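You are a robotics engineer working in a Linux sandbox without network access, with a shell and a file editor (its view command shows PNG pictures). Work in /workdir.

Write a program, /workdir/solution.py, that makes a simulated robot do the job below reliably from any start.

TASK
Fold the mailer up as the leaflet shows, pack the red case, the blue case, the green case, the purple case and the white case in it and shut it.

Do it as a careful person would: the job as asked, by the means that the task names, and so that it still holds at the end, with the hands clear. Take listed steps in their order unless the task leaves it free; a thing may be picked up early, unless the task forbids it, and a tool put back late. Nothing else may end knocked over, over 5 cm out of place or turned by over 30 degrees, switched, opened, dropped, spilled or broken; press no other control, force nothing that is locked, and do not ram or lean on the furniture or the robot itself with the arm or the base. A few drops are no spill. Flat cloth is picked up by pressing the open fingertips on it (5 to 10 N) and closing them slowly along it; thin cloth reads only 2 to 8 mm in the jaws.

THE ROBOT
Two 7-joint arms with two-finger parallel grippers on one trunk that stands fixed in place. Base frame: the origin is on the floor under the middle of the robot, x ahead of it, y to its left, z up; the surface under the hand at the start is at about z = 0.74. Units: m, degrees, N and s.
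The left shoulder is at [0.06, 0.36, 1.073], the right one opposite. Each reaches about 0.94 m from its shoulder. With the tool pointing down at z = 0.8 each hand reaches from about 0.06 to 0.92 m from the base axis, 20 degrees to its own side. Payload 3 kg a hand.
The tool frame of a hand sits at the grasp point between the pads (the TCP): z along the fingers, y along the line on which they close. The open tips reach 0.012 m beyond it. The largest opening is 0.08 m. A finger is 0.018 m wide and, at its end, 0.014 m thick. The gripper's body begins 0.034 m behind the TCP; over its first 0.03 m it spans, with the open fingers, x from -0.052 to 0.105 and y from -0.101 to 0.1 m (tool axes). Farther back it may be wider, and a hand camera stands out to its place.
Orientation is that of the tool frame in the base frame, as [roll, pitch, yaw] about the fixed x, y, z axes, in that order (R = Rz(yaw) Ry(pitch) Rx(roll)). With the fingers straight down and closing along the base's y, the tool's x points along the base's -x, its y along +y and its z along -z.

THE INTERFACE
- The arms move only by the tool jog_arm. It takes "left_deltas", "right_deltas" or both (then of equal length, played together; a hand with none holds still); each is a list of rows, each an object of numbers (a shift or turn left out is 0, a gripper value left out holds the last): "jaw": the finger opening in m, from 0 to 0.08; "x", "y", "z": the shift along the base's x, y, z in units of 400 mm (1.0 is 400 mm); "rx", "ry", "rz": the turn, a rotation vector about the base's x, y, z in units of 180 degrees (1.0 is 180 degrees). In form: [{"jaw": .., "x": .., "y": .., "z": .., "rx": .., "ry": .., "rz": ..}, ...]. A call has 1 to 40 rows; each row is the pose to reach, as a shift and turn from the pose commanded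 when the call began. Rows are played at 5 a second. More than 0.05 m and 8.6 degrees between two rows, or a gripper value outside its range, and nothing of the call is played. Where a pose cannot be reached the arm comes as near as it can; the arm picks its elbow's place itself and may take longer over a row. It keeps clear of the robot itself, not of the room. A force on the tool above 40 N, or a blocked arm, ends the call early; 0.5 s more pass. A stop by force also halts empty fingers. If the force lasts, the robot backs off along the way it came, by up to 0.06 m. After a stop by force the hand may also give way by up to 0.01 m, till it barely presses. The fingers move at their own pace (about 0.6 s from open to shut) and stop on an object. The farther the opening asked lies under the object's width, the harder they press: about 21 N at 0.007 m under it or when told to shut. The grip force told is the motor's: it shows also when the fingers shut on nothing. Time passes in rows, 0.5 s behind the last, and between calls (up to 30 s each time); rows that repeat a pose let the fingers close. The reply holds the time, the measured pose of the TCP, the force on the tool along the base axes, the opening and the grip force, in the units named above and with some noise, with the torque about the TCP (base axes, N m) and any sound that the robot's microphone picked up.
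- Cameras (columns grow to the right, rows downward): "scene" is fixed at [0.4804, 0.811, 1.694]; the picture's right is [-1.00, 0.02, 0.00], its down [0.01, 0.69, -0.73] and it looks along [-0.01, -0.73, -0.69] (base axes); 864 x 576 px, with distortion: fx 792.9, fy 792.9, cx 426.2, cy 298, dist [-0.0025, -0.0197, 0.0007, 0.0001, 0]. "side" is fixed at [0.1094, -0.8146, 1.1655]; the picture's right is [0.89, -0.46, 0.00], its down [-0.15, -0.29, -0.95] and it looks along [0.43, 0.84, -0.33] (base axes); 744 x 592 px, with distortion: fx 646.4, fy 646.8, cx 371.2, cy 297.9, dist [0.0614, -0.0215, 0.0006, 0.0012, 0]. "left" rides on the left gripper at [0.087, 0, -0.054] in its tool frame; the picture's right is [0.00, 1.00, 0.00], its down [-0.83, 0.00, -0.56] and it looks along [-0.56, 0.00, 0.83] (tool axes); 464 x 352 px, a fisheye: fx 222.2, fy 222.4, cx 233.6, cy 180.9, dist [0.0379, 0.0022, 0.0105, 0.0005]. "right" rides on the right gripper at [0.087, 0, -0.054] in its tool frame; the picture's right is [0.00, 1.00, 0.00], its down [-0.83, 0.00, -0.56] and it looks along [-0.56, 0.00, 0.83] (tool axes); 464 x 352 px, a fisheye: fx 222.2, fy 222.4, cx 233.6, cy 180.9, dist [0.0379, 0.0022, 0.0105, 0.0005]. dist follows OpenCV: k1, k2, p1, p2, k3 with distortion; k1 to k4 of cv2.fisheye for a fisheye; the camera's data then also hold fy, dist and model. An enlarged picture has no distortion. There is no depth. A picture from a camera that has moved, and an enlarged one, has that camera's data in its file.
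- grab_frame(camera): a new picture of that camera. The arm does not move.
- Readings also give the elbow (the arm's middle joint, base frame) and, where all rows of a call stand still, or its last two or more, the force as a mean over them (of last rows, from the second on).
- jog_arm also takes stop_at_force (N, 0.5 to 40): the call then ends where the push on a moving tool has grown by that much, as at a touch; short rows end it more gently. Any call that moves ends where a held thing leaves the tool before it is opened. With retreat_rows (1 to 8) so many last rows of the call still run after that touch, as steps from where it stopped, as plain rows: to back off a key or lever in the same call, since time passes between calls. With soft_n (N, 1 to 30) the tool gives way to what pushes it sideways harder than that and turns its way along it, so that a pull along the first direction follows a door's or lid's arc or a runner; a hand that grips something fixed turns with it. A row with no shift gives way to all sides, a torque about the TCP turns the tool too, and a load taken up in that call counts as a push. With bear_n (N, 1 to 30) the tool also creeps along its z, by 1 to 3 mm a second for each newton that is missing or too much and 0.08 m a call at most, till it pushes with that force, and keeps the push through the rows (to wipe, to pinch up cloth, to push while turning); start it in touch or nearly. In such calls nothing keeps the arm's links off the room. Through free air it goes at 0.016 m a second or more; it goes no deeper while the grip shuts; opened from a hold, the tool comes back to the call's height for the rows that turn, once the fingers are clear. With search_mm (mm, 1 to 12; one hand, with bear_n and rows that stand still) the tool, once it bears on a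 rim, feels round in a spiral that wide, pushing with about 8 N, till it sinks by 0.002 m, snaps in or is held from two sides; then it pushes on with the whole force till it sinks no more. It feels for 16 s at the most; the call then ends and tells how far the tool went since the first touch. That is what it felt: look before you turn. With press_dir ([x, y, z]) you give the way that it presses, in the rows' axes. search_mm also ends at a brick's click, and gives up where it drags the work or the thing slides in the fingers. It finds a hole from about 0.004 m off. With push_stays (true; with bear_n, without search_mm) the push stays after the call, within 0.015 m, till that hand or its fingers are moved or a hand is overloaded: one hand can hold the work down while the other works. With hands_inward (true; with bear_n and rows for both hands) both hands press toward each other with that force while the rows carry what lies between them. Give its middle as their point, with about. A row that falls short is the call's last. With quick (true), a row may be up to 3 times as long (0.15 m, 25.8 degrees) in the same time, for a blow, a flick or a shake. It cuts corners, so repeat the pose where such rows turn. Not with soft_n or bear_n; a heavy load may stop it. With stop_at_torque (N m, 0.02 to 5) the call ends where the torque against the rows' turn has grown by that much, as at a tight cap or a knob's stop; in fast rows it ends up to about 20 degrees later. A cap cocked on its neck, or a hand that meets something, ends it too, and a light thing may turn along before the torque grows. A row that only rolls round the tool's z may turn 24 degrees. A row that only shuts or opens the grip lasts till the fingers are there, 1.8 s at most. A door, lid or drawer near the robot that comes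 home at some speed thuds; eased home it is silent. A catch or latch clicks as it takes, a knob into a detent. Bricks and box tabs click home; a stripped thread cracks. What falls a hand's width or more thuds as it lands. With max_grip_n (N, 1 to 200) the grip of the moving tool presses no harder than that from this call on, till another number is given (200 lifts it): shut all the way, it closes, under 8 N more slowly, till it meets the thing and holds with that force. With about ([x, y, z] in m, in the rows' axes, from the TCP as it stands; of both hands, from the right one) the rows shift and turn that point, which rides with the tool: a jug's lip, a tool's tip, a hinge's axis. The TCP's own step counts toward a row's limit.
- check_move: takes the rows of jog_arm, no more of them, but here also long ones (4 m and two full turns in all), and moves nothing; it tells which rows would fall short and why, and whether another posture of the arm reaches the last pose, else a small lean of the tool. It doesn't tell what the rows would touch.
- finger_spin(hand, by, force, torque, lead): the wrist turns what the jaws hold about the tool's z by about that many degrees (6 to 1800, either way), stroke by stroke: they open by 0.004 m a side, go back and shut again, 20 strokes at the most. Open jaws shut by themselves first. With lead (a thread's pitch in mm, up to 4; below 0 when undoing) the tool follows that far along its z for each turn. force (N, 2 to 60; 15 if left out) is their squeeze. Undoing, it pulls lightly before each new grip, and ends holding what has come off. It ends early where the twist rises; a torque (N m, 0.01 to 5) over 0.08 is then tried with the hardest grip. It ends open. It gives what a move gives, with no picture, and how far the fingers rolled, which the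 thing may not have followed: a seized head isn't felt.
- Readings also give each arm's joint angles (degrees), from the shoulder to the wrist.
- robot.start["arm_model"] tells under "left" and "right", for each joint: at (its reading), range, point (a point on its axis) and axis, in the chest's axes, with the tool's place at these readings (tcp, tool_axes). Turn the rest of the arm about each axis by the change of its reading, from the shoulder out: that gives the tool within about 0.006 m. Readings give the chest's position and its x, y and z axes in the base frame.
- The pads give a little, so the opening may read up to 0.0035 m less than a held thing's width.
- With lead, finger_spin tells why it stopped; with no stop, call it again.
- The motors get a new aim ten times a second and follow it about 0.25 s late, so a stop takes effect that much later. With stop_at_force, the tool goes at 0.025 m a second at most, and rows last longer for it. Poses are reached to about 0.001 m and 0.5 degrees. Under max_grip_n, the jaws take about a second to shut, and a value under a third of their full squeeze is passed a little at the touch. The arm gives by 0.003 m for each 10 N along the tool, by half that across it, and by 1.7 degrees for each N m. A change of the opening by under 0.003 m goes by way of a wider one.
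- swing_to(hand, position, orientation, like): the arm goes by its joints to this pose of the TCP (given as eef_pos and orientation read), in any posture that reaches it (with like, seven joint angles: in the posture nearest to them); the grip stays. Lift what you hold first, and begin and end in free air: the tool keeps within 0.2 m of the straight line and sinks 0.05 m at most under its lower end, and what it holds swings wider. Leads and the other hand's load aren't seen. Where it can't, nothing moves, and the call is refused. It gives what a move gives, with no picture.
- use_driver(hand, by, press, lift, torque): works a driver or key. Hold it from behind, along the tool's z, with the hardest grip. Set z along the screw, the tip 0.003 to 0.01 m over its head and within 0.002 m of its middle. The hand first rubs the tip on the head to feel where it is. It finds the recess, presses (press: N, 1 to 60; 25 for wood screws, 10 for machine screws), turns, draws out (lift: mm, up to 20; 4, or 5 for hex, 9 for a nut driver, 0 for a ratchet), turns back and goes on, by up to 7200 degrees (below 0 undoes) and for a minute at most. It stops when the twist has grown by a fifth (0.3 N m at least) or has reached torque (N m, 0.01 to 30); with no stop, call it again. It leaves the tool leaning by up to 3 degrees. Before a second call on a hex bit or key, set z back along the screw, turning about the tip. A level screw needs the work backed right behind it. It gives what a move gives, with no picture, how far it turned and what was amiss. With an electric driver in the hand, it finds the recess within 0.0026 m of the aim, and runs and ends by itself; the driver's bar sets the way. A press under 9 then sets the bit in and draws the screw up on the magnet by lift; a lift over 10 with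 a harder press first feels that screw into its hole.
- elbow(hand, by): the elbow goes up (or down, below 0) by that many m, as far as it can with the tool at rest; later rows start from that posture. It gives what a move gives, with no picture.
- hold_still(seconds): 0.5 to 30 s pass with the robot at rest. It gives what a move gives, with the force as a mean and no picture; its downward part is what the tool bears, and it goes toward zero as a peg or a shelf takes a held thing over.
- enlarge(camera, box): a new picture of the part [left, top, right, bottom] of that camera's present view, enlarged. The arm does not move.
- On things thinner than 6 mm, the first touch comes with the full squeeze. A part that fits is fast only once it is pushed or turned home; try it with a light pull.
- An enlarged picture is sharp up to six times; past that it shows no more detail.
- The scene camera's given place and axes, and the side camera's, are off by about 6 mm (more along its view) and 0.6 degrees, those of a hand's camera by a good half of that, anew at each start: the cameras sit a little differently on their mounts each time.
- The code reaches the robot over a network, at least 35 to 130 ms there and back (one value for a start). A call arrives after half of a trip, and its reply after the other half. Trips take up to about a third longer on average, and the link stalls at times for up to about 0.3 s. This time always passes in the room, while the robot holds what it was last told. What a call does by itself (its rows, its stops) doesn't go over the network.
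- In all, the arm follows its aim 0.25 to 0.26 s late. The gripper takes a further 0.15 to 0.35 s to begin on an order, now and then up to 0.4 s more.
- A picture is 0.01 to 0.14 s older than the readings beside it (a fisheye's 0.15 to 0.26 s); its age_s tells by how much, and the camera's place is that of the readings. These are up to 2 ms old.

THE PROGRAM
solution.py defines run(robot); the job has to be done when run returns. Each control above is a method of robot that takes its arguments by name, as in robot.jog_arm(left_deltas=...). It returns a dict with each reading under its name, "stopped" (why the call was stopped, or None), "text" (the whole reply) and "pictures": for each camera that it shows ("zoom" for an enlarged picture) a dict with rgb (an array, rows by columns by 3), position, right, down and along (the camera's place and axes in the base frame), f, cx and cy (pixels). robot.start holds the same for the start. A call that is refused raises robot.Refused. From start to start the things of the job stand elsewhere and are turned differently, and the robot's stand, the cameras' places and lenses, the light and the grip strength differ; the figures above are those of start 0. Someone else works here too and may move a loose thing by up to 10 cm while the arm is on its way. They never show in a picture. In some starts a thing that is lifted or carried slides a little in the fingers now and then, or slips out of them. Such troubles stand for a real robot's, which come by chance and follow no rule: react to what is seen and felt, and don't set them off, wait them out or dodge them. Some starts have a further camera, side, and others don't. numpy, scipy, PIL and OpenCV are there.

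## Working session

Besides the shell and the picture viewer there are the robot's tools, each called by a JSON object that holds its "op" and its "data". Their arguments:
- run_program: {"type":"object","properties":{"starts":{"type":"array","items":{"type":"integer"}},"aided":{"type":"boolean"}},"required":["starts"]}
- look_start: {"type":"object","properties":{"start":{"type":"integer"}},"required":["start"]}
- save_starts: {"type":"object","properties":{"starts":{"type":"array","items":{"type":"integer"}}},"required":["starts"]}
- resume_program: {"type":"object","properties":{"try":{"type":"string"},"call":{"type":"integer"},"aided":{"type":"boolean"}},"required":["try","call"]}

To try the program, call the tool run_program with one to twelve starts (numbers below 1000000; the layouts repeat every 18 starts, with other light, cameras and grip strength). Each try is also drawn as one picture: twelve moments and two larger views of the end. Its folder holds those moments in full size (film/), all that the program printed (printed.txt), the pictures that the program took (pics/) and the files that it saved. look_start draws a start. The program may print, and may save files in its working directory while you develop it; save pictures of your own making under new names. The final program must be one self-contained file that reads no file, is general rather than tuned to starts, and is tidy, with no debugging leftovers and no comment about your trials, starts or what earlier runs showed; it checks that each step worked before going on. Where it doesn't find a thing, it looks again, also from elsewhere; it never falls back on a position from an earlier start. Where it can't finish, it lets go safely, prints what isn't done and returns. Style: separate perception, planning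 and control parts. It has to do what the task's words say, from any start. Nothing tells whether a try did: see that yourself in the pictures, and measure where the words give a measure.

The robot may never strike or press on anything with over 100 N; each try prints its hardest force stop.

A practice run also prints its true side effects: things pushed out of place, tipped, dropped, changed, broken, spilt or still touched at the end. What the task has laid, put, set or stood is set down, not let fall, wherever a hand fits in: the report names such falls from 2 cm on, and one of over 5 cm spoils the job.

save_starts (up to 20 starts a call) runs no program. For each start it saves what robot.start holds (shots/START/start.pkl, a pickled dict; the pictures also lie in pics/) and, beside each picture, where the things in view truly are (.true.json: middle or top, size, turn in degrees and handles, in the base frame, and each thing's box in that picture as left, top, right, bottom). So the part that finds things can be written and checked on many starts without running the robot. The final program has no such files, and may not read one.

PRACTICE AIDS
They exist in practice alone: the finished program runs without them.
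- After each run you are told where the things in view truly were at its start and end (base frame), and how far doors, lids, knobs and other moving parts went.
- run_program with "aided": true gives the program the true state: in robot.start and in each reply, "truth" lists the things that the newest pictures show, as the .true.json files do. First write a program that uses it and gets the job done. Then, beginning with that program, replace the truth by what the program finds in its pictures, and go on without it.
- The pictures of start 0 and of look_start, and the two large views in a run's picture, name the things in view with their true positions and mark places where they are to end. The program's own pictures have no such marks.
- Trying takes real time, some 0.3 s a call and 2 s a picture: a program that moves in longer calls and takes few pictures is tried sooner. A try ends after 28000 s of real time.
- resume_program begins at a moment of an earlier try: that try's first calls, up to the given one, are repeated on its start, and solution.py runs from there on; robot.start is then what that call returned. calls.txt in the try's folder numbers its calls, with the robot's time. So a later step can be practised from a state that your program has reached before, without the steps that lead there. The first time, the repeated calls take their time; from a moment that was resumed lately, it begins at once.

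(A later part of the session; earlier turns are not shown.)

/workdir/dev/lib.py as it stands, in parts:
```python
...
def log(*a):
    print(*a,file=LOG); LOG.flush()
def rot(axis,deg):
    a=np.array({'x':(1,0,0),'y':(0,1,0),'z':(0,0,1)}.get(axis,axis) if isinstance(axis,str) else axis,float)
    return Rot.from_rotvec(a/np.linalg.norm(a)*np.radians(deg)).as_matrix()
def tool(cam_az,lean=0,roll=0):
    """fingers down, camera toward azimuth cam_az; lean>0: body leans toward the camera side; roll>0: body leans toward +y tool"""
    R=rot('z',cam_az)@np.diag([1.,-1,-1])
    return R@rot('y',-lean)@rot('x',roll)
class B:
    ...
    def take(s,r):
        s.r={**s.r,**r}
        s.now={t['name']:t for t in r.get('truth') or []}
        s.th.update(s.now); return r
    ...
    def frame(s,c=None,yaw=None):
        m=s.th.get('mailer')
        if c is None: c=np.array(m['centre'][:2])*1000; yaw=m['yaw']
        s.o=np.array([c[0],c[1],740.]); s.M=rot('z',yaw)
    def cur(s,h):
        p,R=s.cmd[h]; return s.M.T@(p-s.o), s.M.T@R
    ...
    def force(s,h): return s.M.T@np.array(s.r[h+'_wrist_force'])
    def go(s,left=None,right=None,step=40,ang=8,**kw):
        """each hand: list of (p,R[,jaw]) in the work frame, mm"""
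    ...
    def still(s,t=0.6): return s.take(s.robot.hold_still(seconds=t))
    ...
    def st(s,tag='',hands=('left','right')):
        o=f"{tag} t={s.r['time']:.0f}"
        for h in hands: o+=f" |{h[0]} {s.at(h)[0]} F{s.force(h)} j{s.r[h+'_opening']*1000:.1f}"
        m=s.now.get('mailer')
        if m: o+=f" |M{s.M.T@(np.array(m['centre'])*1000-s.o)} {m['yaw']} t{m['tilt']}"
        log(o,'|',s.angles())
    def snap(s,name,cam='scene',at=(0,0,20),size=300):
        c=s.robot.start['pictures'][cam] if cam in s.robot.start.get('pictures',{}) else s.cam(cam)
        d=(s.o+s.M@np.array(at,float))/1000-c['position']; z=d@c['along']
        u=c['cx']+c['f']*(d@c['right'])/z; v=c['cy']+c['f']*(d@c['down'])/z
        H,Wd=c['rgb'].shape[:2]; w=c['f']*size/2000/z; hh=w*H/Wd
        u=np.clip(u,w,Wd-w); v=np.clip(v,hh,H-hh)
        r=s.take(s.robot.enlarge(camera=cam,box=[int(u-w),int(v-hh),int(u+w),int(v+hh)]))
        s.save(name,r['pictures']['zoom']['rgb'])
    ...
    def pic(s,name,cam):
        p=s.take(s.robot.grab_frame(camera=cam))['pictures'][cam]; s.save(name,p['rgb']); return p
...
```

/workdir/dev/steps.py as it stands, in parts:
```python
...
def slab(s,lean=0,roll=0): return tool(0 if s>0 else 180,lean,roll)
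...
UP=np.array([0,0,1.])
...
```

View /workdir/v/scenes0.png

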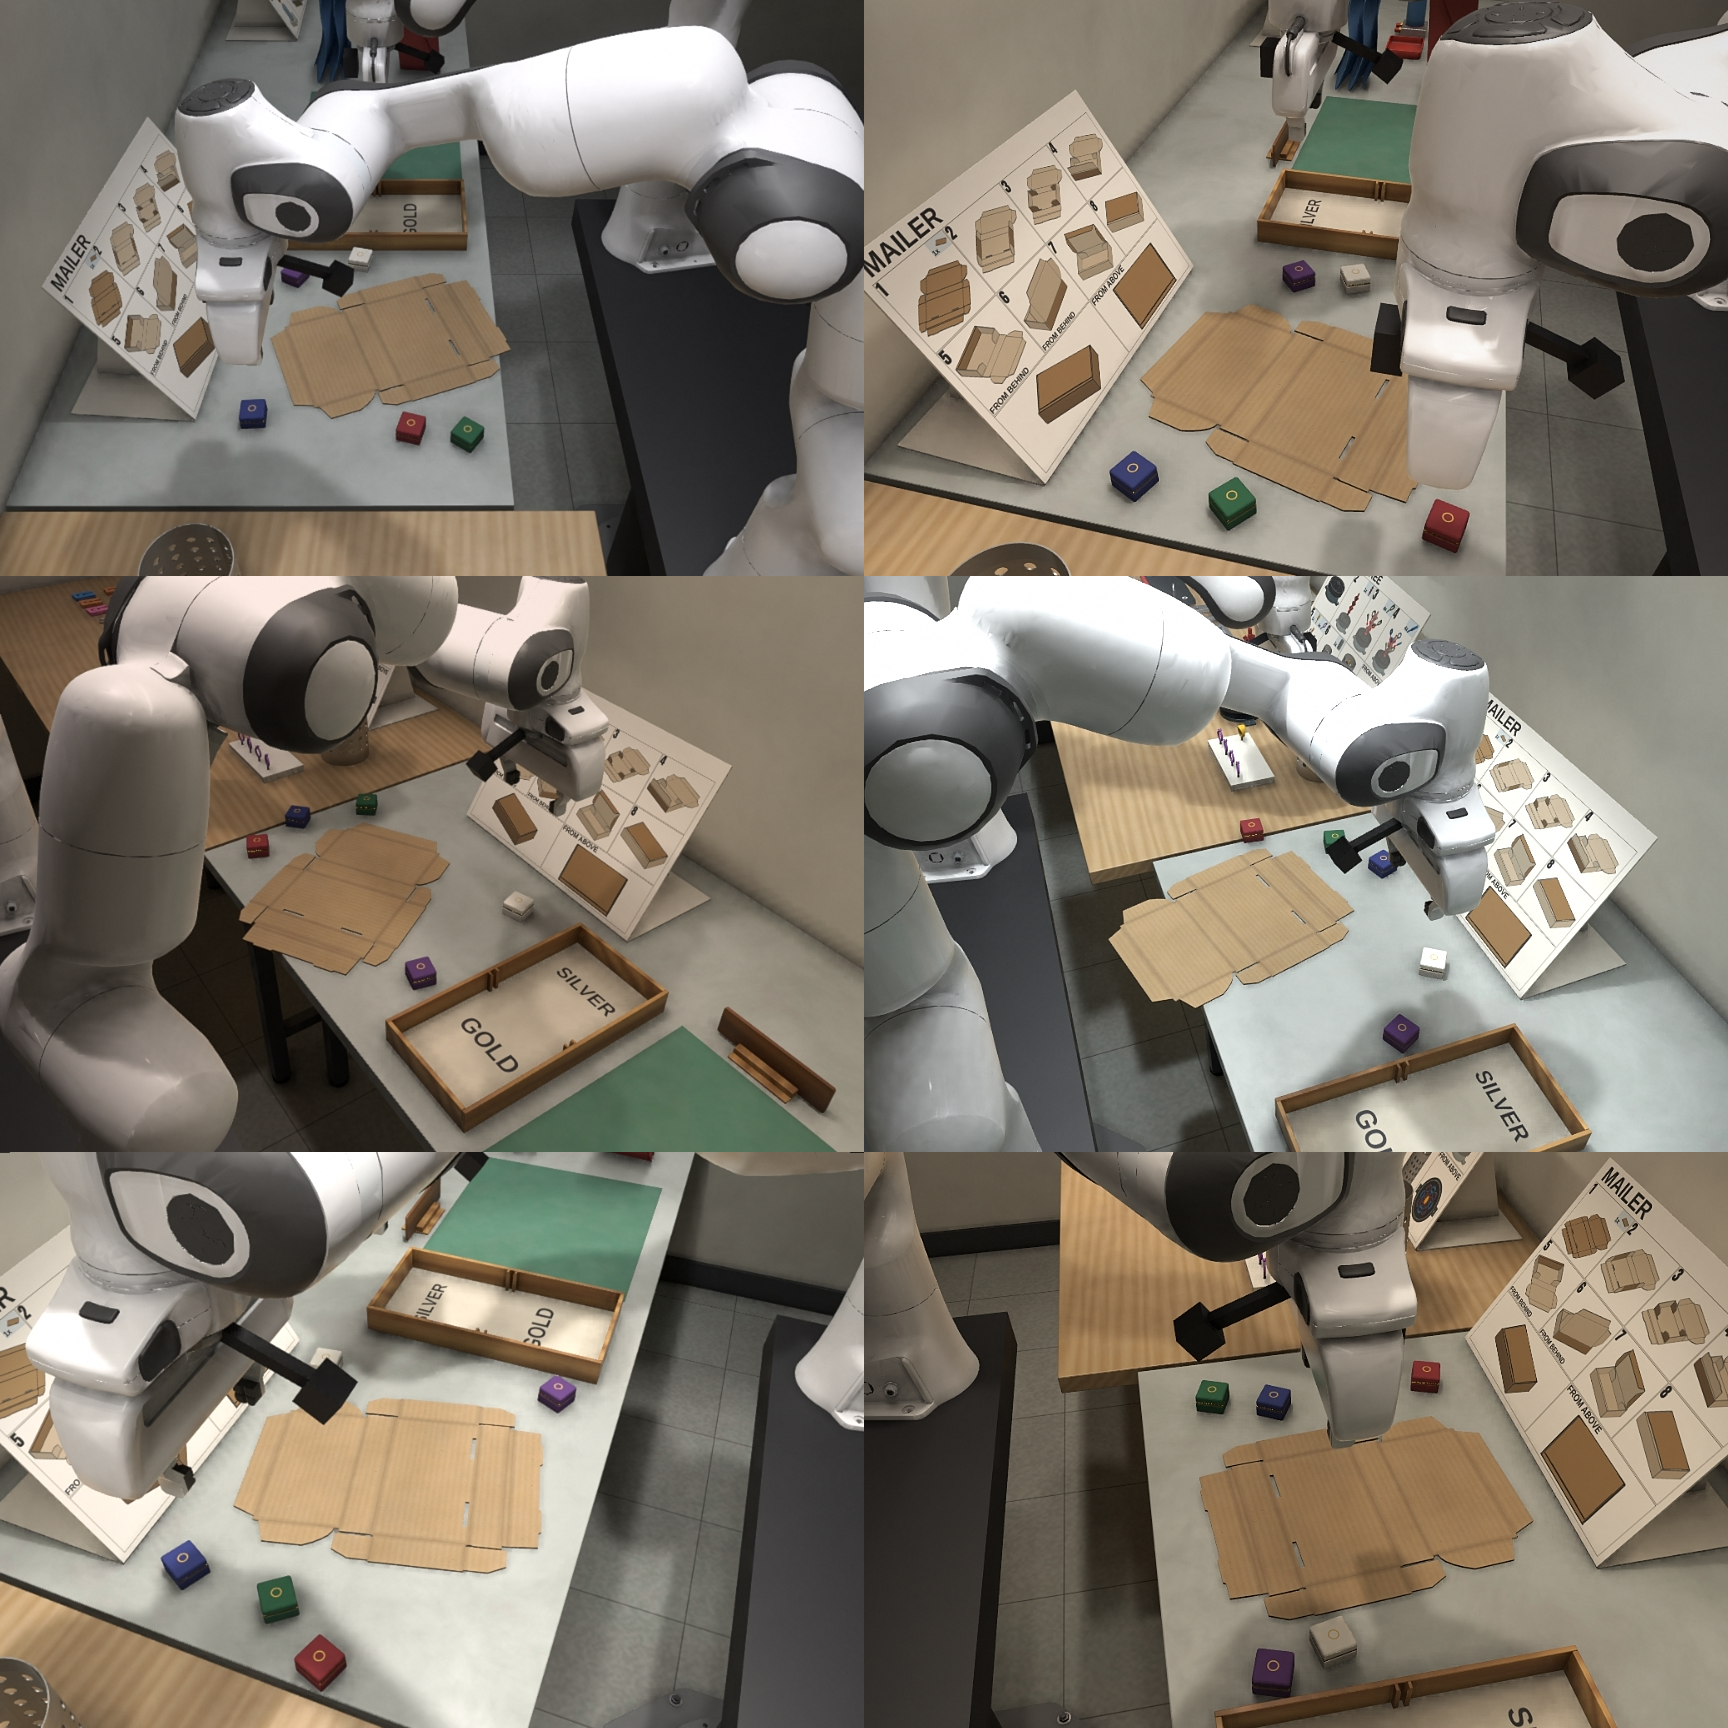

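```bash
cd /workdir && cat >> dev/steps.py <<'E'
class Pinch:
    """one finger stands on the card d inside the hinge, the other works on the panel"""
    def __init__(s,H,out,R,L,d):
        s.H=np.array([H[0],H[1],0.]); s.out=np.array([out[0],out[1],0.]); s.R=R; s.L=L; s.d=d; s.sink=0; s.give=0; s.du=0
    def pose(s,u,z,bite=0):
        u=u+s.du
        v=np.array([u+s.d+13,z-2.8]) if z>2.8 else np.array([u+s.d,z-2.8])
        rho=np.degrees(np.arctan2(v[1],v[0])); J=np.hypot(*v)-(13 if z>2.8 else 0)
        ax=np.cross(s.out,UP); Q=rot(ax,rho)
        p=s.H+s.out*u+UP*(z-s.sink)+Q@(-s.out*J/2+12.2*UP)
        return (p,rot(ax,rho+s.give)@s.R,J-bite)
    def at(s,th,over):
        a=np.radians(th); e=np.array([np.cos(a),np.sin(a)]); n=np.array([np.sin(a),-np.cos(a)]); C=np.array([0,1.4])+s.L*e+1.4*n; P=C
        for _ in range(4):
            rho=np.arctan2(P[1]-2.8,P[0]+s.d+13); w=np.array([-np.sin(rho),np.cos(rho)])
            P=C-over*(w if a<np.pi/2+rho else e); P[1]=max(P[1],.5)
        return P
def gs(b,h): return 'g%.1f M%s'%(b.r[h+'_grasp_force'],b.M.T@np.array(b.r[h+'_moment'])*10)
def crease(b,h,H,out,R,L,d,top,dwell=5,snap=None):
    c=Pinch(H,out,R,L,d); p,Q,J=c.pose(L+5,0)
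    b.go(**{h:[(p+80*UP,Q,J),(p+10*UP,Q),(p+3*UP,Q)]})
    b.go(**{h:(p-3*UP,Q)},step=.8,stop_at_force=2); c.sink=p[2]-b.at(h)[0][2]; b.st(' touch %.1f'%c.sink,[h]); s0=c.sink
    c.sink+=8; c.give=.8
    b.go(**{h:[c.pose(L+5,0)[:2]]*3},step=2); b.st(' press '+gs(b,h),[h])
    c.sink=s0+np.clip(8*24/b.force(h)[2],6,13)
    b.go(**{h:[c.pose(L,0,12)]*5},max_grip_n=15); c.du=b.r[h+'_opening']*1000-(L+d); b.st(' bite du %.1f '%c.du+gs(b,h),[h])
    c.give=1.8
    b.go(**{h:[c.pose(*c.at(t,0))[:2] for t in np.arange(3,36.1,3)]}); b.st(' pry '+gs(b,h),[h])
    if snap: b.snap('pry',*snap)
    u,z=c.at(36,0)
    b.go(**{h:[c.pose(L+2,z)]*3+[c.pose(L+2,z*.5)[:2],c.pose(L+2,.5)[:2]]}); b.st(' free '+gs(b,h),[h])
    last=100; W=[]
    for t in np.arange(12,top+.1,3):
        p,Q,J=c.pose(*c.at(t,np.interp(t,[12,50,90],[5,7,11])),np.interp(t,[12,45,80],[5,4,1.5]))
        if J<last-3.2 or t+3>top: last=J; W.append((p,Q,J))
        else: W.append((p,Q))
        if t in (30,60,90,120,150) or t+3>top:
            b.go(**{h:W}); W=[]; b.st(' %d '%t+gs(b,h),[h])
    if snap: b.snap('over',*snap)
    b.still(dwell)
    p,Q,J=c.pose(*c.at(min(top,100),11)); p2,Q2,J2=c.pose(L*.9,L*.6)
    b.go(**{h:[(p,Q,J)]*2+[(p2,Q2,J2)]*2}); b.st(' back',[h])
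    c.sink=s0; c.give=0; p2,Q2,J2=c.pose(L*.9,L*.6)
    b.go(**{h:[(p2+2*UP,Q2),(p2+80*UP,R)]},step=15); b.st(' done',[h])
def drag(b,h,p,R,d):
    p=np.array([p[0],p[1],15.]); b.go(**{h:[(p+80*UP,R,50),(p+3*UP,R)]})
    b.go(**{h:(p-3*UP,R)},step=.8,stop_at_force=2); p=b.cur(h)[0]-3*UP
    b.go(**{h:[(p,R),(p+d,R)]},step=6); b.st('dragged',[h]); b.go(**{h:[(p+d+5*UP,R),(p+d+90*UP,R)]}); b.frame()
E
cat > dev/e22.py <<'E'
def run(robot):
    b=B(robot); b.frame(); b.only=['lid','back wall']; b.st('start'); h='right'
    b.go(left=((-260,0,200),slab(-1),0))
    drag(b,h,(0,0),slab(1),np.array([0,-70,0]))
    crease(b,h,(0,197.3),(0,1),slab(1),28.2,40,165,8,('side',(0,200,15),150))
    b.snap('f','side',(0,150,20),400)
E
./mk dev/steps.py dev/e22.py
```

```text
(no output)
```

{"op": "resume_program", "data": {"try": "036_start4", "call": 183, "aided": true}}

```text
start 4: the program ran to its end; ended at 455 s after 24 calls; force stops 0; side effects: none; picture: runs/038_start4/film.png
truly, at the start (base frame, m): mailer middle [0.547, 0.011, 0.741], turned -76.0 degrees; red case middle [0.559, 0.287, 0.753], turned -109.0 degrees; mailer inside top [0.549, 0.012, 0.743], turned -76.0 degrees; blue case middle [0.748, 0.236, 0.753], turned 63.0 degrees; green case middle [0.633, 0.238, 0.753], turned -141.0 degrees; purple case middle [0.435, -0.18, 0.753], turned -25.0 degrees; white case middle [0.752, -0.123, 0.753], turned 8.0 degrees; mailer right back ear middle [0.647, -0.083, 0.741], turned to 0.0 degrees (shut 90.0, open 0.0); mailer right side middle [0.575, -0.101, 0.741], turned to 0.0 degrees (shut 90.0, open 0.0); mailer right lid wing middle [0.716, -0.056, 0.741], turned to 0.0 degrees (shut 90.0, open 0.0); wooden cloth tray middle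 [0.564, -0.32, 0.76], turned -90.0 degrees; mailer right front ear middle [0.501, -0.118, 0.741], turned to 0.0 degrees (shut 90.0, open 0.0); mailer back wall middle [0.621, 0.029, 0.741], turned to -0.0 degrees (shut 90.0, open 0.0); mailer lid middle [0.689, 0.045, 0.741], turned to -0.0 degrees (shut 90.0, open 0.0); casting flask middle [0.734, 0.48, 0.816], turned 90.0 degrees; mailer lid flap middle [0.752, 0.061, 0.741], turned to 0.0 degrees (shut 90.0, open 0.0)
truly, at the end (base frame, m): mailer middle [0.496, -0.007, 0.742], turned -75.0 degrees; red case middle [0.559, 0.287, 0.753], turned -109.0 degrees; mailer inside top [0.498, -0.006, 0.743], turned -75.0 degrees; blue case middle [0.748, 0.236, 0.753], turned 63.0 degrees; green case middle [0.633, 0.238, 0.753], turned -141.0 degrees; purple case middle [0.481, -0.154, 0.753], turned -21.0 degrees; white case middle [0.752, -0.123, 0.753], turned 8.0 degrees; mailer lid flap middle [0.699, 0.05, 0.742], turned to 0.8 degrees (shut 90.0, open 0.0); mailer lid middle [0.636, 0.032, 0.742], turned to 0.0 degrees (shut 90.0, open 0.0); mailer right lid wing middle [0.662, -0.053, 0.754], turned to 103.0 degrees (shut 90.0, open 0.0); mailer left lid wing middle [0.614, 0.121, 0.755], turned to 92.0 degrees (shut 90.0, open 0.0); mailer back wall middle [0.568, 0.013, 0.742], turned to -0.0 degrees (shut 90.0, open 0.0); mailer right back ear middle [0.569, -0.065, 0.76], turned to 85.1 degrees (shut 90.0, open 0.0); mailer left back ear middle [0.527, 0.081, 0.76], turned to 88.7 degrees (shut 90.0, open 0.0); mailer left side middle [0.47, 0.087, 0.76], turned to 88.3 degrees (shut 90.0, open 0.0); mailer right side middle [0.522, -0.1, 0.76], turned to 88.3 degrees (shut 90.0, open 0.0)
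truly, parts that move: mailer right back ear turns from 90 (shut) to 0 (open) degrees: 0 at the start, 0 to 85.2 on the way, 85.1 at the end; mailer right side turns from 90 (shut) to 0 (open) degrees: 0 at the start, 0 to 88.3 on the way, 88.3 at the end; mailer right lid wing turns from 90 (shut) to 0 (open) degrees: 0 at the start, 0 to 103.1 on the way, 103 at the end; mailer right front ear turns from 90 (shut) to 0 (open) degrees: 0 at the start, 0 to 0 on the way, 0 at the end; mailer back wall turns from 90 (shut) to 0 (open) degrees: -0 at the start, -0.1 to -0 on the way, -0 at the end; mailer lid turns from 90 (shut) to 0 (open) degrees: -0 at the start, -0 to 0.1 on the way, 0 at the end; mailer lid flap turns from 90 (shut) to 0 (open) degrees: 0 at the start, 0 to 0.8 on the way, 0.8 at the end; mailer left lid wing turns from 90 (shut) to 0 (open) degrees: 92.1 at the start, 92 to 92.1 on the way, 92 at the end
```

```bash
cd /workdir && ./show
```

```text
/workdir/runs/038_start4
start t=402 |l [-124.   149.5   97.7] F[-0.7  0.8 -1.1] j0.0 |r [ 60.4 149.8  92.3] F[-0.2 -0.1 -1. ] j0.1 |M[0. 0. 2.] -75.0 t0 | llw=92 rlw=103
dragged t=411 |r [ -1.3 -69.6  15.1] F[-1.2  1.8  7.3] j49.0 |M[ -1.4 -71.    1. ] -74.0 t0 | 
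 touch -0.4 t=416 |r [ -0.6 195.1  14. ] F[-0.5  0.2  0. ] j73.8 |M[0. 0. 1.] -74.0 t0 | llw=92 rlw=103
 press g0.6 M[-4.3 -0.   0. ] t=418 |r [ -0.6 195.1  13.7] F[-0.9 -1.5 11.7] j73.7 |M[0. 0. 2.] -74.0 t0 | llw=92 rlw=103
 bite du -2.3 g14.0 M[-6.3 -0.8  0.4] t=420 |r [ -0.6 194.7  13.7] F[-1.2  0.8 18.3] j65.9 |M[-0.4  2.2  2. ] -74.0 t0 | llw=92 rlw=103
 pry g0.0 M[-6.6  0.1 -0.3] t=424 |r [ -0.4 187.   21.8] F[-0.8 -0.7 16.5] j55.5 |M[-0.1  3.2  2. ] -74.0 t0 | llw=92 rlw=103
 free g0.0 M[-7.3 -0.5  0.5] t=426 |r [ -0.4 193.9  14.5] F[ 0.2 -0.1 19.6] j69.8 |M[0. 0. 2.] -74.0 t0 | llw=92 rlw=103
 30 g0.1 M[-7.8 -0.1  0. ] t=428 |r [ -0.4 189.5  17.9] F[ 0.1 -1.3 19. ] j60.9 |M[0.3 1.  1. ] -74.0 t0 | llw=92 rlw=103
 60 g0.0 M[-5.4  0.1  0.4] t=431 |r [ -0.3 184.6  22.5] F[ 0.8  2.  15.7] j52.8 |M[-0.1  3.2  2. ] -74.0 t0 | llw=92 rlw=103
 90 g0.1 M[-3.9  0.1  0. ] t=434 |r [  0.1 177.9  24.3] F[-1.1  4.4 16.1] j44.1 |M[0.6 1.9 1. ] -74.0 t0 | llw=92 rlw=103
 120 g0.1 M[-4.1  0.   0.6] t=437 |r [  0.  171.7  22.7] F[ 1.5  4.5 17.6] j32.8 |M[0.6 1.9 2. ] -74.0 t0 | llw=92 rlw=103
 150 g0.1 M[-3.3  0.  -0.1] t=440 |r [  0.2 168.9  19.4] F[ 0.5 -0.9 17.4] j22.2 |M[-0.4  2.2  2. ] -74.0 t0 | llw=92 rlw=103
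 165 g0.1 M[-3.5 -0.6  0.3] t=443 |r [ -0.1 168.9  17.1] F[ 1.   0.6 17.6] j19.2 |M[-0.4  2.2  1. ] -74.0 t0 | llw=92 rlw=103
 back t=453 |r [ -0.5 185.2  21.8] F[ 1.7 -6.9 21.6] j64.8 |M[-0.8 -2.9  2. ] -75.0 t0 | llw=92 rlw=103
 done t=455 |r [  0.4 185.1 104.1] F[ 0.7 -0.  -0.7] j64.4 |M[ 0.1 -3.2  2. ] -75.0 t0 | llw=92 rlw=103
```

View /workdir/v/m.png

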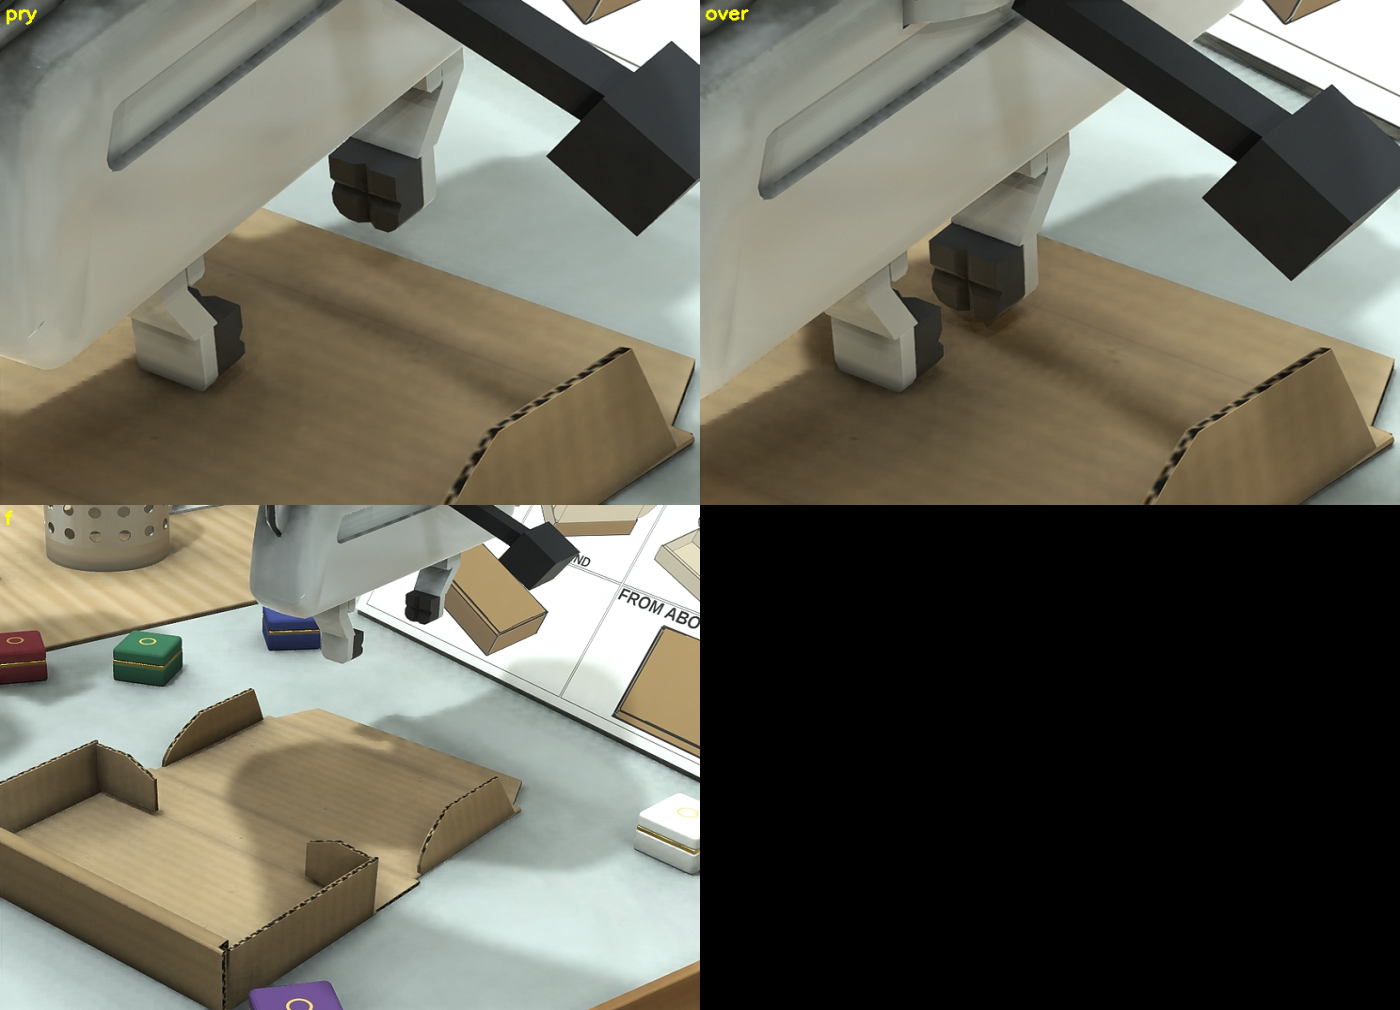

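```bash
cd /workdir && cat >> dev/steps.py <<'E'
def handle(b,h,x,tilt):
    R=slab(1 if h=='right' else -1); p=np.array([x,-53,27.])
    b.go(**{h:[(p+70*UP,R,30),(p,R)]},step=20); b.go(**{h:[(p,R,0)]*4},max_grip_n=200); b.st('handle '+gs(b,h),[h])
    Q=rot('x',tilt); o=np.array([x,-58,0]); b.go(**{h:(o+Q@(p-o),Q@R)},ang=1.5); b.st('tilted',[h])
def crease2(b,h,H,out,R,L,d,top,dwell=5,snap=None):
    c=Pinch(H,out,R,L,d); p,Q,J=c.pose(L+6,-8); p=p+10*UP
    b.go(**{h:[(p+80*UP,Q,J),(p+20*UP,Q),(p+10*UP,Q),(p,Q)]}); b.st(' over',[h])
    p,Q,J=c.pose(L,-8,12); p=p+10*UP
    b.go(**{h:[(p,Q,J)]*5},max_grip_n=15); c.du=b.r[h+'_opening']*1000-(J+12); b.st(' bite du %.1f '%c.du+gs(b,h),[h])
    if snap: b.snap('bite',*snap)
    W=[]
    for k in np.linspace(0,1,6)[1:]:
        p,Q,J=c.pose(L-k,-8+k*9.5); W.append((p+10*(1-k)*UP,Q))
    b.go(**{h:W}); b.st(' down '+gs(b,h),[h])
    c.sink=8; c.give=1.2; b.go(**{h:[c.pose(L-1,1.5)[:2]]*2},step=2); b.st(' press '+gs(b,h),[h])
    last=100; W=[]
    for t in np.arange(21,top+.1,3):
        p,Q,J=c.pose(*c.at(t,9),np.interp(t,[20,45,80],[6,4,1.5]))
        if J<last-3.2 or t+3>top: last=J; W.append((p,Q,J))
        else: W.append((p,Q))
        if t in (30,60,90,120,150) or t+3>top:
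            b.go(**{h:W}); W=[]; b.st(' %d '%t+gs(b,h),[h])
    if snap: b.snap('over',*snap)
    b.still(dwell)
    p,Q,J=c.pose(*c.at(min(top,90),9)); p2,Q2,J2=c.pose(L*.9,L*.6)
    b.go(**{h:[(p,Q,J)]*2+[(p2,Q2,J2)]*2}); b.st(' back',[h])
    c.sink=0; c.give=0; p2,Q2,J2=c.pose(L*.9,L*.6)
    b.go(**{h:[(p2+2*UP,Q2),(p2+80*UP,R)]},step=15); b.st(' done',[h])
E
cat > dev/e22.py <<'E'
def run(robot):
    b=B(robot); b.frame(); b.only=['lid','back wall']; b.st('start'); h='right'
    b.go(left=((-260,0,200),slab(-1),0))
    drag(b,h,(0,0),slab(1),np.array([0,-70,0]))
    b.go(right=((100,190,120),slab(1)))
    handle(b,'left',-55,4.5)
    crease2(b,h,(40,197.3),(0,1),slab(1),28.2,40,111,2,('side',(40,200,15),150))
    b.snap('f','side',(0,150,20),400)
E
./mk dev/steps.py dev/e22.py
```

```text
(no output)
```

{"op": "resume_program", "data": {"try": "036_start4", "call": 183, "aided": true}}

```text
start 4: the program ran to its end; ended at 446 s after 24 calls; force stops 0; side effects: parcel front is still touched; parcel inner is still touched; picture: runs/039_start4/film.png
truly, at the start (base frame, m): mailer middle [0.547, 0.011, 0.741], turned -76.0 degrees; red case middle [0.559, 0.287, 0.753], turned -109.0 degrees; mailer inside top [0.549, 0.012, 0.743], turned -76.0 degrees; blue case middle [0.748, 0.236, 0.753], turned 63.0 degrees; green case middle [0.633, 0.238, 0.753], turned -141.0 degrees; purple case middle [0.435, -0.18, 0.753], turned -25.0 degrees; white case middle [0.752, -0.123, 0.753], turned 8.0 degrees; mailer right back ear middle [0.647, -0.083, 0.741], turned to 0.0 degrees (shut 90.0, open 0.0); mailer right side middle [0.575, -0.101, 0.741], turned to 0.0 degrees (shut 90.0, open 0.0); mailer right lid wing middle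 [0.716, -0.056, 0.741], turned to 0.0 degrees (shut 90.0, open 0.0); wooden cloth tray middle [0.564, -0.32, 0.76], turned -90.0 degrees; mailer right front ear middle [0.501, -0.118, 0.741], turned to 0.0 degrees (shut 90.0, open 0.0); mailer back wall middle [0.621, 0.029, 0.741], turned to -0.0 degrees (shut 90.0, open 0.0); mailer lid middle [0.689, 0.045, 0.741], turned to -0.0 degrees (shut 90.0, open 0.0); casting flask middle [0.734, 0.48, 0.816], turned 90.0 degrees; mailer lid flap middle [0.752, 0.061, 0.741], turned to 0.0 degrees (shut 90.0, open 0.0)
truly, at the end (base frame, m): mailer middle [0.501, -0.005, 0.745], turned -74.0 degrees; red case middle [0.559, 0.287, 0.753], turned -109.0 degrees; mailer inside top [0.503, -0.005, 0.747], turned -74.0 degrees; blue case middle [0.748, 0.236, 0.753], turned 63.0 degrees; green case middle [0.633, 0.238, 0.753], turned -141.0 degrees; purple case middle [0.481, -0.154, 0.753], turned -21.0 degrees; white case middle [0.752, -0.123, 0.753], turned 8.0 degrees; mailer inner wall middle [0.452, -0.019, 0.762], turned to 98.9 degrees (shut 90.0, open 0.0); mailer wall top middle [0.448, -0.021, 0.779], turned to 81.7 degrees (shut 90.0, open 0.0); mailer front wall middle [0.446, -0.021, 0.76], turned to 89.4 degrees (shut 90.0, open 0.0); mailer left side middle [0.473, 0.088, 0.764], turned to 88.2 degrees (shut 90.0, open 0.0); mailer lid flap middle [0.696, 0.05, 0.765], turned to 65.3 degrees (shut 90.0, open 0.0); mailer right lid wing middle [0.667, -0.051, 0.763], turned to 103.0 degrees (shut 90.0, open 0.0); mailer lid middle [0.641, 0.034, 0.75], turned to 0.1 degrees (shut 90.0, open 0.0); mailer left back ear middle [0.531, 0.082, 0.767], turned to 88.7 degrees (shut 90.0, open 0.0); mailer right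 front ear middle [0.469, -0.092, 0.761], turned to 89.5 degrees (shut 90.0, open 0.0)
truly, parts that move: mailer right back ear turns from 90 (shut) to 0 (open) degrees: 0 at the start, 0 to 85.2 on the way, 85.2 at the end; mailer right side turns from 90 (shut) to 0 (open) degrees: 0 at the start, 0 to 88.3 on the way, 88.3 at the end; mailer right lid wing turns from 90 (shut) to 0 (open) degrees: 0 at the start, 0 to 103.1 on the way, 103 at the end; mailer right front ear turns from 90 (shut) to 0 (open) degrees: 0 at the start, 0 to 89.5 on the way, 89.5 at the end; mailer back wall turns from 90 (shut) to 0 (open) degrees: -0 at the start, -4.7 to -0 on the way, -2.3 at the end; mailer lid turns from 90 (shut) to 0 (open) degrees: -0 at the start, -1.1 to 4.9 on the way, 0.1 at the end; mailer lid flap turns from 90 (shut) to 0 (open) degrees: 0 at the start, 0 to 116.9 on the way, 65.3 at the end; mailer left lid wing turns from 90 (shut) to 0 (open) degrees: 92.1 at the start, 92 to 92.1 on the way, 92 at the end
```

```bash
cd /workdir && ./show
```

```text
/workdir/runs/039_start4
start t=402 |l [-124.   149.5   97.7] F[-0.7  0.8 -1.1] j0.0 |r [ 60.4 149.8  92.3] F[-0.2 -0.1 -1. ] j0.1 |M[0. 0. 2.] -75.0 t0 | llw=92 rlw=103
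dragged t=411 |r [ -1.2 -69.7  15. ] F[-0.4  2.4  6.3] j49.2 |M[ -1.2 -70.1   1. ] -74.0 t0 | 
handle g36.6 M[ 0.2 -0.5  0. ] t=421 |l [-55.4 -51.5  29.6] F[ 1.   0.1 -0.1] j9.1 |M[-0.4  2.2  2. ] -74.0 t0 | rlw=103
tilted t=422 |l [-55.4 -53.9  29.6] F[-0.1  1.5  0.3] j9.5 |M[-0.4  2.2  6. ] -74.0 t4 | rlw=103
 over t=424 |r [ 40.5 195.8  19.5] F[ 0.8 -0.9  1.8] j74.5 |M[-0.7  1.2  6. ] -74.0 t4 | bw=-2 l=-1 rlw=103
 bite du -11.4 g3.1 M[ 0.7 -0.2  0. ] t=425 |r [ 42.  195.7  20.3] F[2.3 6.9 1. ] j57.6 |M[-0.6 -1.9  5. ] -74.0 t3 | bw=-1 l=-1 rlw=103
 down g5.0 M[-0.9 -0.4 -2. ] t=427 |r [ 43.  189.6  18.2] F[ 3.6 13.5  3.1] j58.2 |M[-0.4 -5.1  2. ] -74.0 t1 | bw=-3 l=5 lf=12 rlw=103
 press g4.4 M[-5.1  0.  -1.8] t=429 |r [ 43.4 189.5  14.7] F[ 4.6  7.8 12. ] j57.8 |M[-0.4 -5.1  2. ] -75.0 t1 | bw=-3 l=2 lf=18 rlw=103
 30 g13.2 M[-4.2 -0.5 -1.4] t=431 |r [ 43.4 188.3  16.9] F[ 7.4  8.6 13. ] j56.7 |M[-0.4 -5.1  2. ] -75.0 t1 | bw=-3 l=2 lf=27 rlw=103
 60 g4.4 M[-1.5 -0.3 -2. ] t=434 |r [ 43.  182.6  23.9] F[ 4.9  8.4 14. ] j47.5 |M[-0.4 -5.1  2. ] -74.0 t1 | bw=-4 l=3 lf=58 rlw=103
 90 g0.0 M[-0.2 -0.6  0.4] t=437 |r [ 42.2 173.4  25.7] F[ 4.  10.6 10.4] j35.1 |M[-0.4 -5.1  2. ] -74.0 t1 | bw=-4 l=3 lf=94 rlw=103
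 111 g0.1 M[-0.4 -1.   0.4] t=439 |r [ 41.7 167.7  25.1] F[ 1.9  9.3 12.8] j24.7 |M[-1.1 -3.8  2. ] -75.0 t1 | bw=-4 l=3 lf=117 rlw=103
 back t=444 |r [ 40.9 182.2  22.6] F[ 2.9 -0.7 14.7] j55.3 |M[-0.8 -2.9  3. ] -75.0 t1 | bw=-5 l=4 lf=65 rlw=103
 done t=446 |r [ 41.1 181.7 102.6] F[-0.2  0.2 -0.3] j55.6 |M[-0.7  1.2  5. ] -74.0 t3 | bw=-2 lf=65 rlw=103
```

View /workdir/v/m.png

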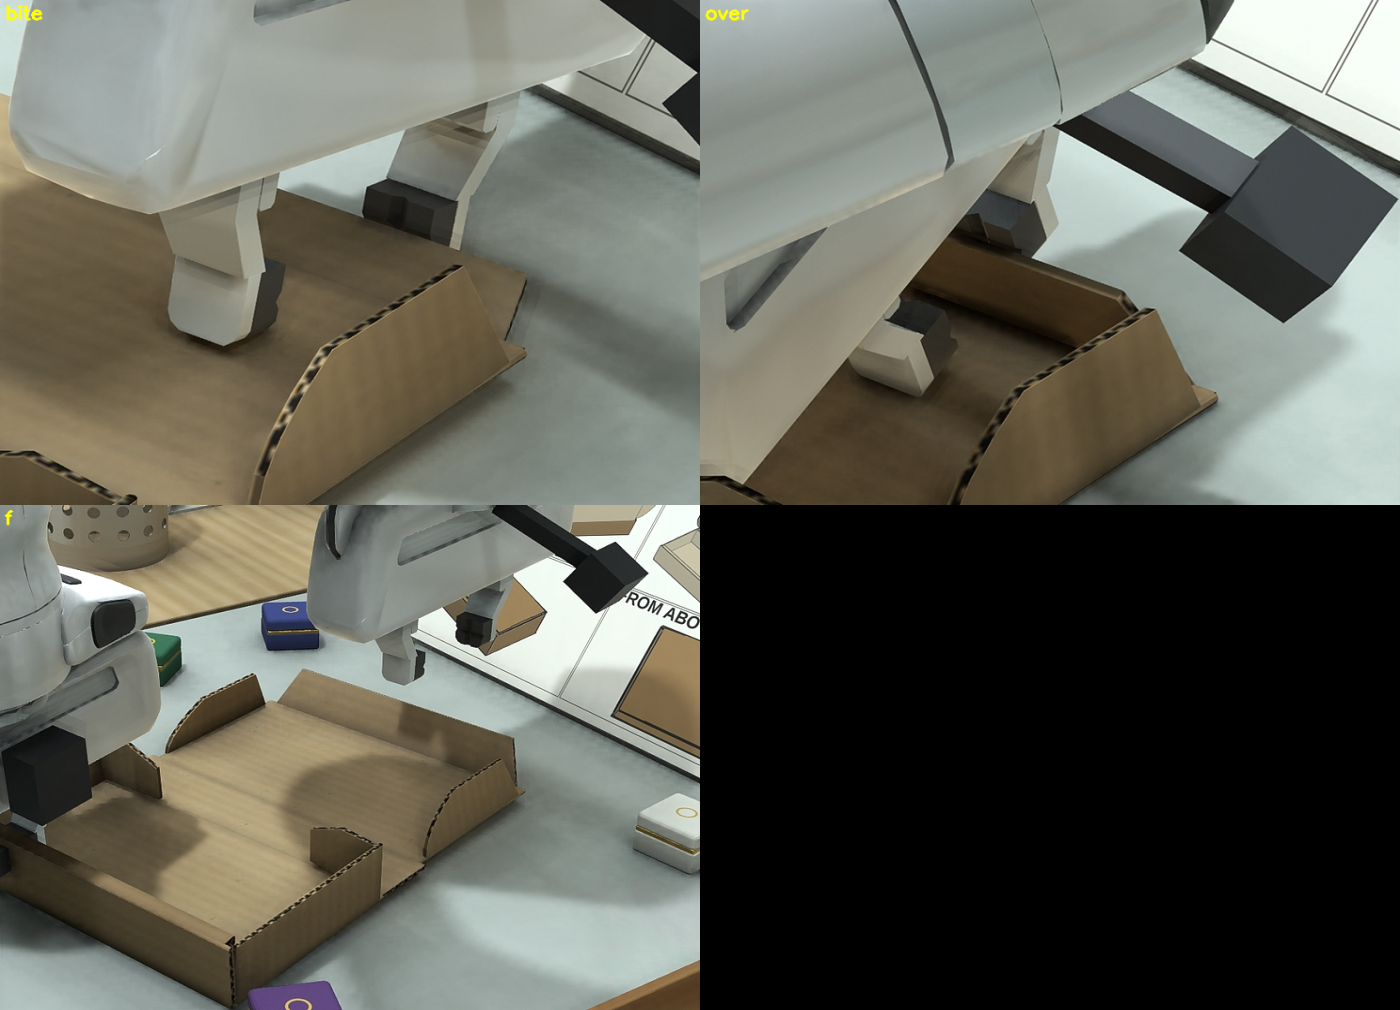

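```bash
cd /workdir && tail -2 runs/039*/calls.txt; cat >> dev/steps.py <<'E'
def e2(a): return np.array([np.cos(np.radians(a)),np.sin(np.radians(a))])
def lidpt(bw,l,s=103.3): return np.array([56.5,1.4])+37.5*e2(bw)+s*e2(bw+l)+1.4*e2(bw+l-90)
def padpose(x,y,z,roll,J,s=1):
    Q=rot('x',roll); return (np.array([x,y,z])+Q@np.array([0,-J/2,12.2]),Q@slab(s),J)
def pick(b,h,name,slot,az):
    t=b.th[name]; c=b.M.T@(np.array(t['centre'])*1000-b.o); yaw=t['yaw']-np.degrees(np.arctan2(b.M[1,0],b.M[0,0]))
    a=-90+(yaw+45)%90-45; R=tool(a); p=np.array([c[0],c[1],22])
    b.go(**{h:[(p+90*UP,R,60),(p+30*UP,R)]}); b.take(b.robot.grab_frame(camera=h))
    t=b.th[name]; c2=b.M.T@(np.array(t['centre'])*1000-b.o); log(name,c,c2); p=np.array([c2[0],c2[1],22])
    b.go(**{h:[(p+30*UP,R),(p,R)]},step=20); b.go(**{h:[(p,R,0)]*4},max_grip_n=200)
    b.go(**{h:[(p+70*UP,R)]}); b.still(1); log([l for l in b.r['text'].split('\n') if 'mean' in l],b.r[h+'_opening'])
    R=tool(az); q=np.array([slot[0],slot[1],25])
    b.go(**{h:[(q+67*UP,R),(q+35*UP,R),(q+4*UP,R)]},step=25); b.go(**{h:(q-3*UP,R)},step=1,stop_at_force=2); b.st('set',[h])
    b.go(**{h:[(None,None,43)]*3+[(q+80*UP,R)]},step=25)
E
cat > dev/e23.py <<'E'
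def run(robot):
    b=B(robot); b.frame(); b.only=['lid','back wall']; b.st('start'); h='right'; x=62
    b.go(right=[padpose(x,212,90,-10,80),padpose(x,212,20,-10,80),padpose(x,212,3,-10,80),padpose(x,199,3,-10,80)],step=15); b.st('at',[h])
    def P(bw):
        l=min(15,bw); c=lidpt(bw,l); r=2.5*np.clip((80-bw)/50,0,1); c=c-r*e2(bw+l)
        return padpose(x,c[0],c[1]-11,np.interp(bw,[3,15],[-10,0]),80)
    b.go(right=[P(a) for a in (4,6,8,11,14)]); b.st('14',[h])
    p,R=b.cur('left'); b.go(left=((p[0],p[1]+2.3,p[2]-.3),slab(-1)),ang=1.5)
    for k in (30,50,70,90):
        b.go(right=[P(a) for a in np.linspace(k-16,k,5)]); b.st(str(k))
    b.snap('up','side',(0,50,60),400)
    b.go(right=[P(a) for a in np.linspace(85,30,8)]+[padpose(x,190,130,0,80),padpose(x,190,190,0,80)]); b.st('rel',[h])
    b.go(left=[(None,None,30)]*3+[(p+90*UP,slab(-1))]); b.go(right=((220,0,150),tool(-90))); b.frame()
    b.snap('rel','side',(0,50,60),400)
    for n in ('scene','left','right'): b.take(robot.grab_frame(camera=n))
    log(list(b.th))
    pick(b,'left','red case',(-46,22),-90); pick(b,'left','green case',(-46,-18.5),-90)
    b.go(left=((-220,0,150),tool(-90)))
    pick(b,'right','purple case',(46,-18.5),-90); pick(b,'right','white case',(46,22),-90)
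    b.go(right=((220,0,150),tool(-90)))
    pick(b,'left','blue case',(0,0),180); b.pic('l','left')
    b.snap('rel','side',(0,50,60),400); b.st('end')
E
./mk dev/steps.py dev/e23.py; sed -i 's/s.r={\*\*s.r,\*\*r}/s.r={**s.r,**r}/' dev/lib.py
```

```text
206 445.7 s jog_arm
207 445.8 s enlarge
```

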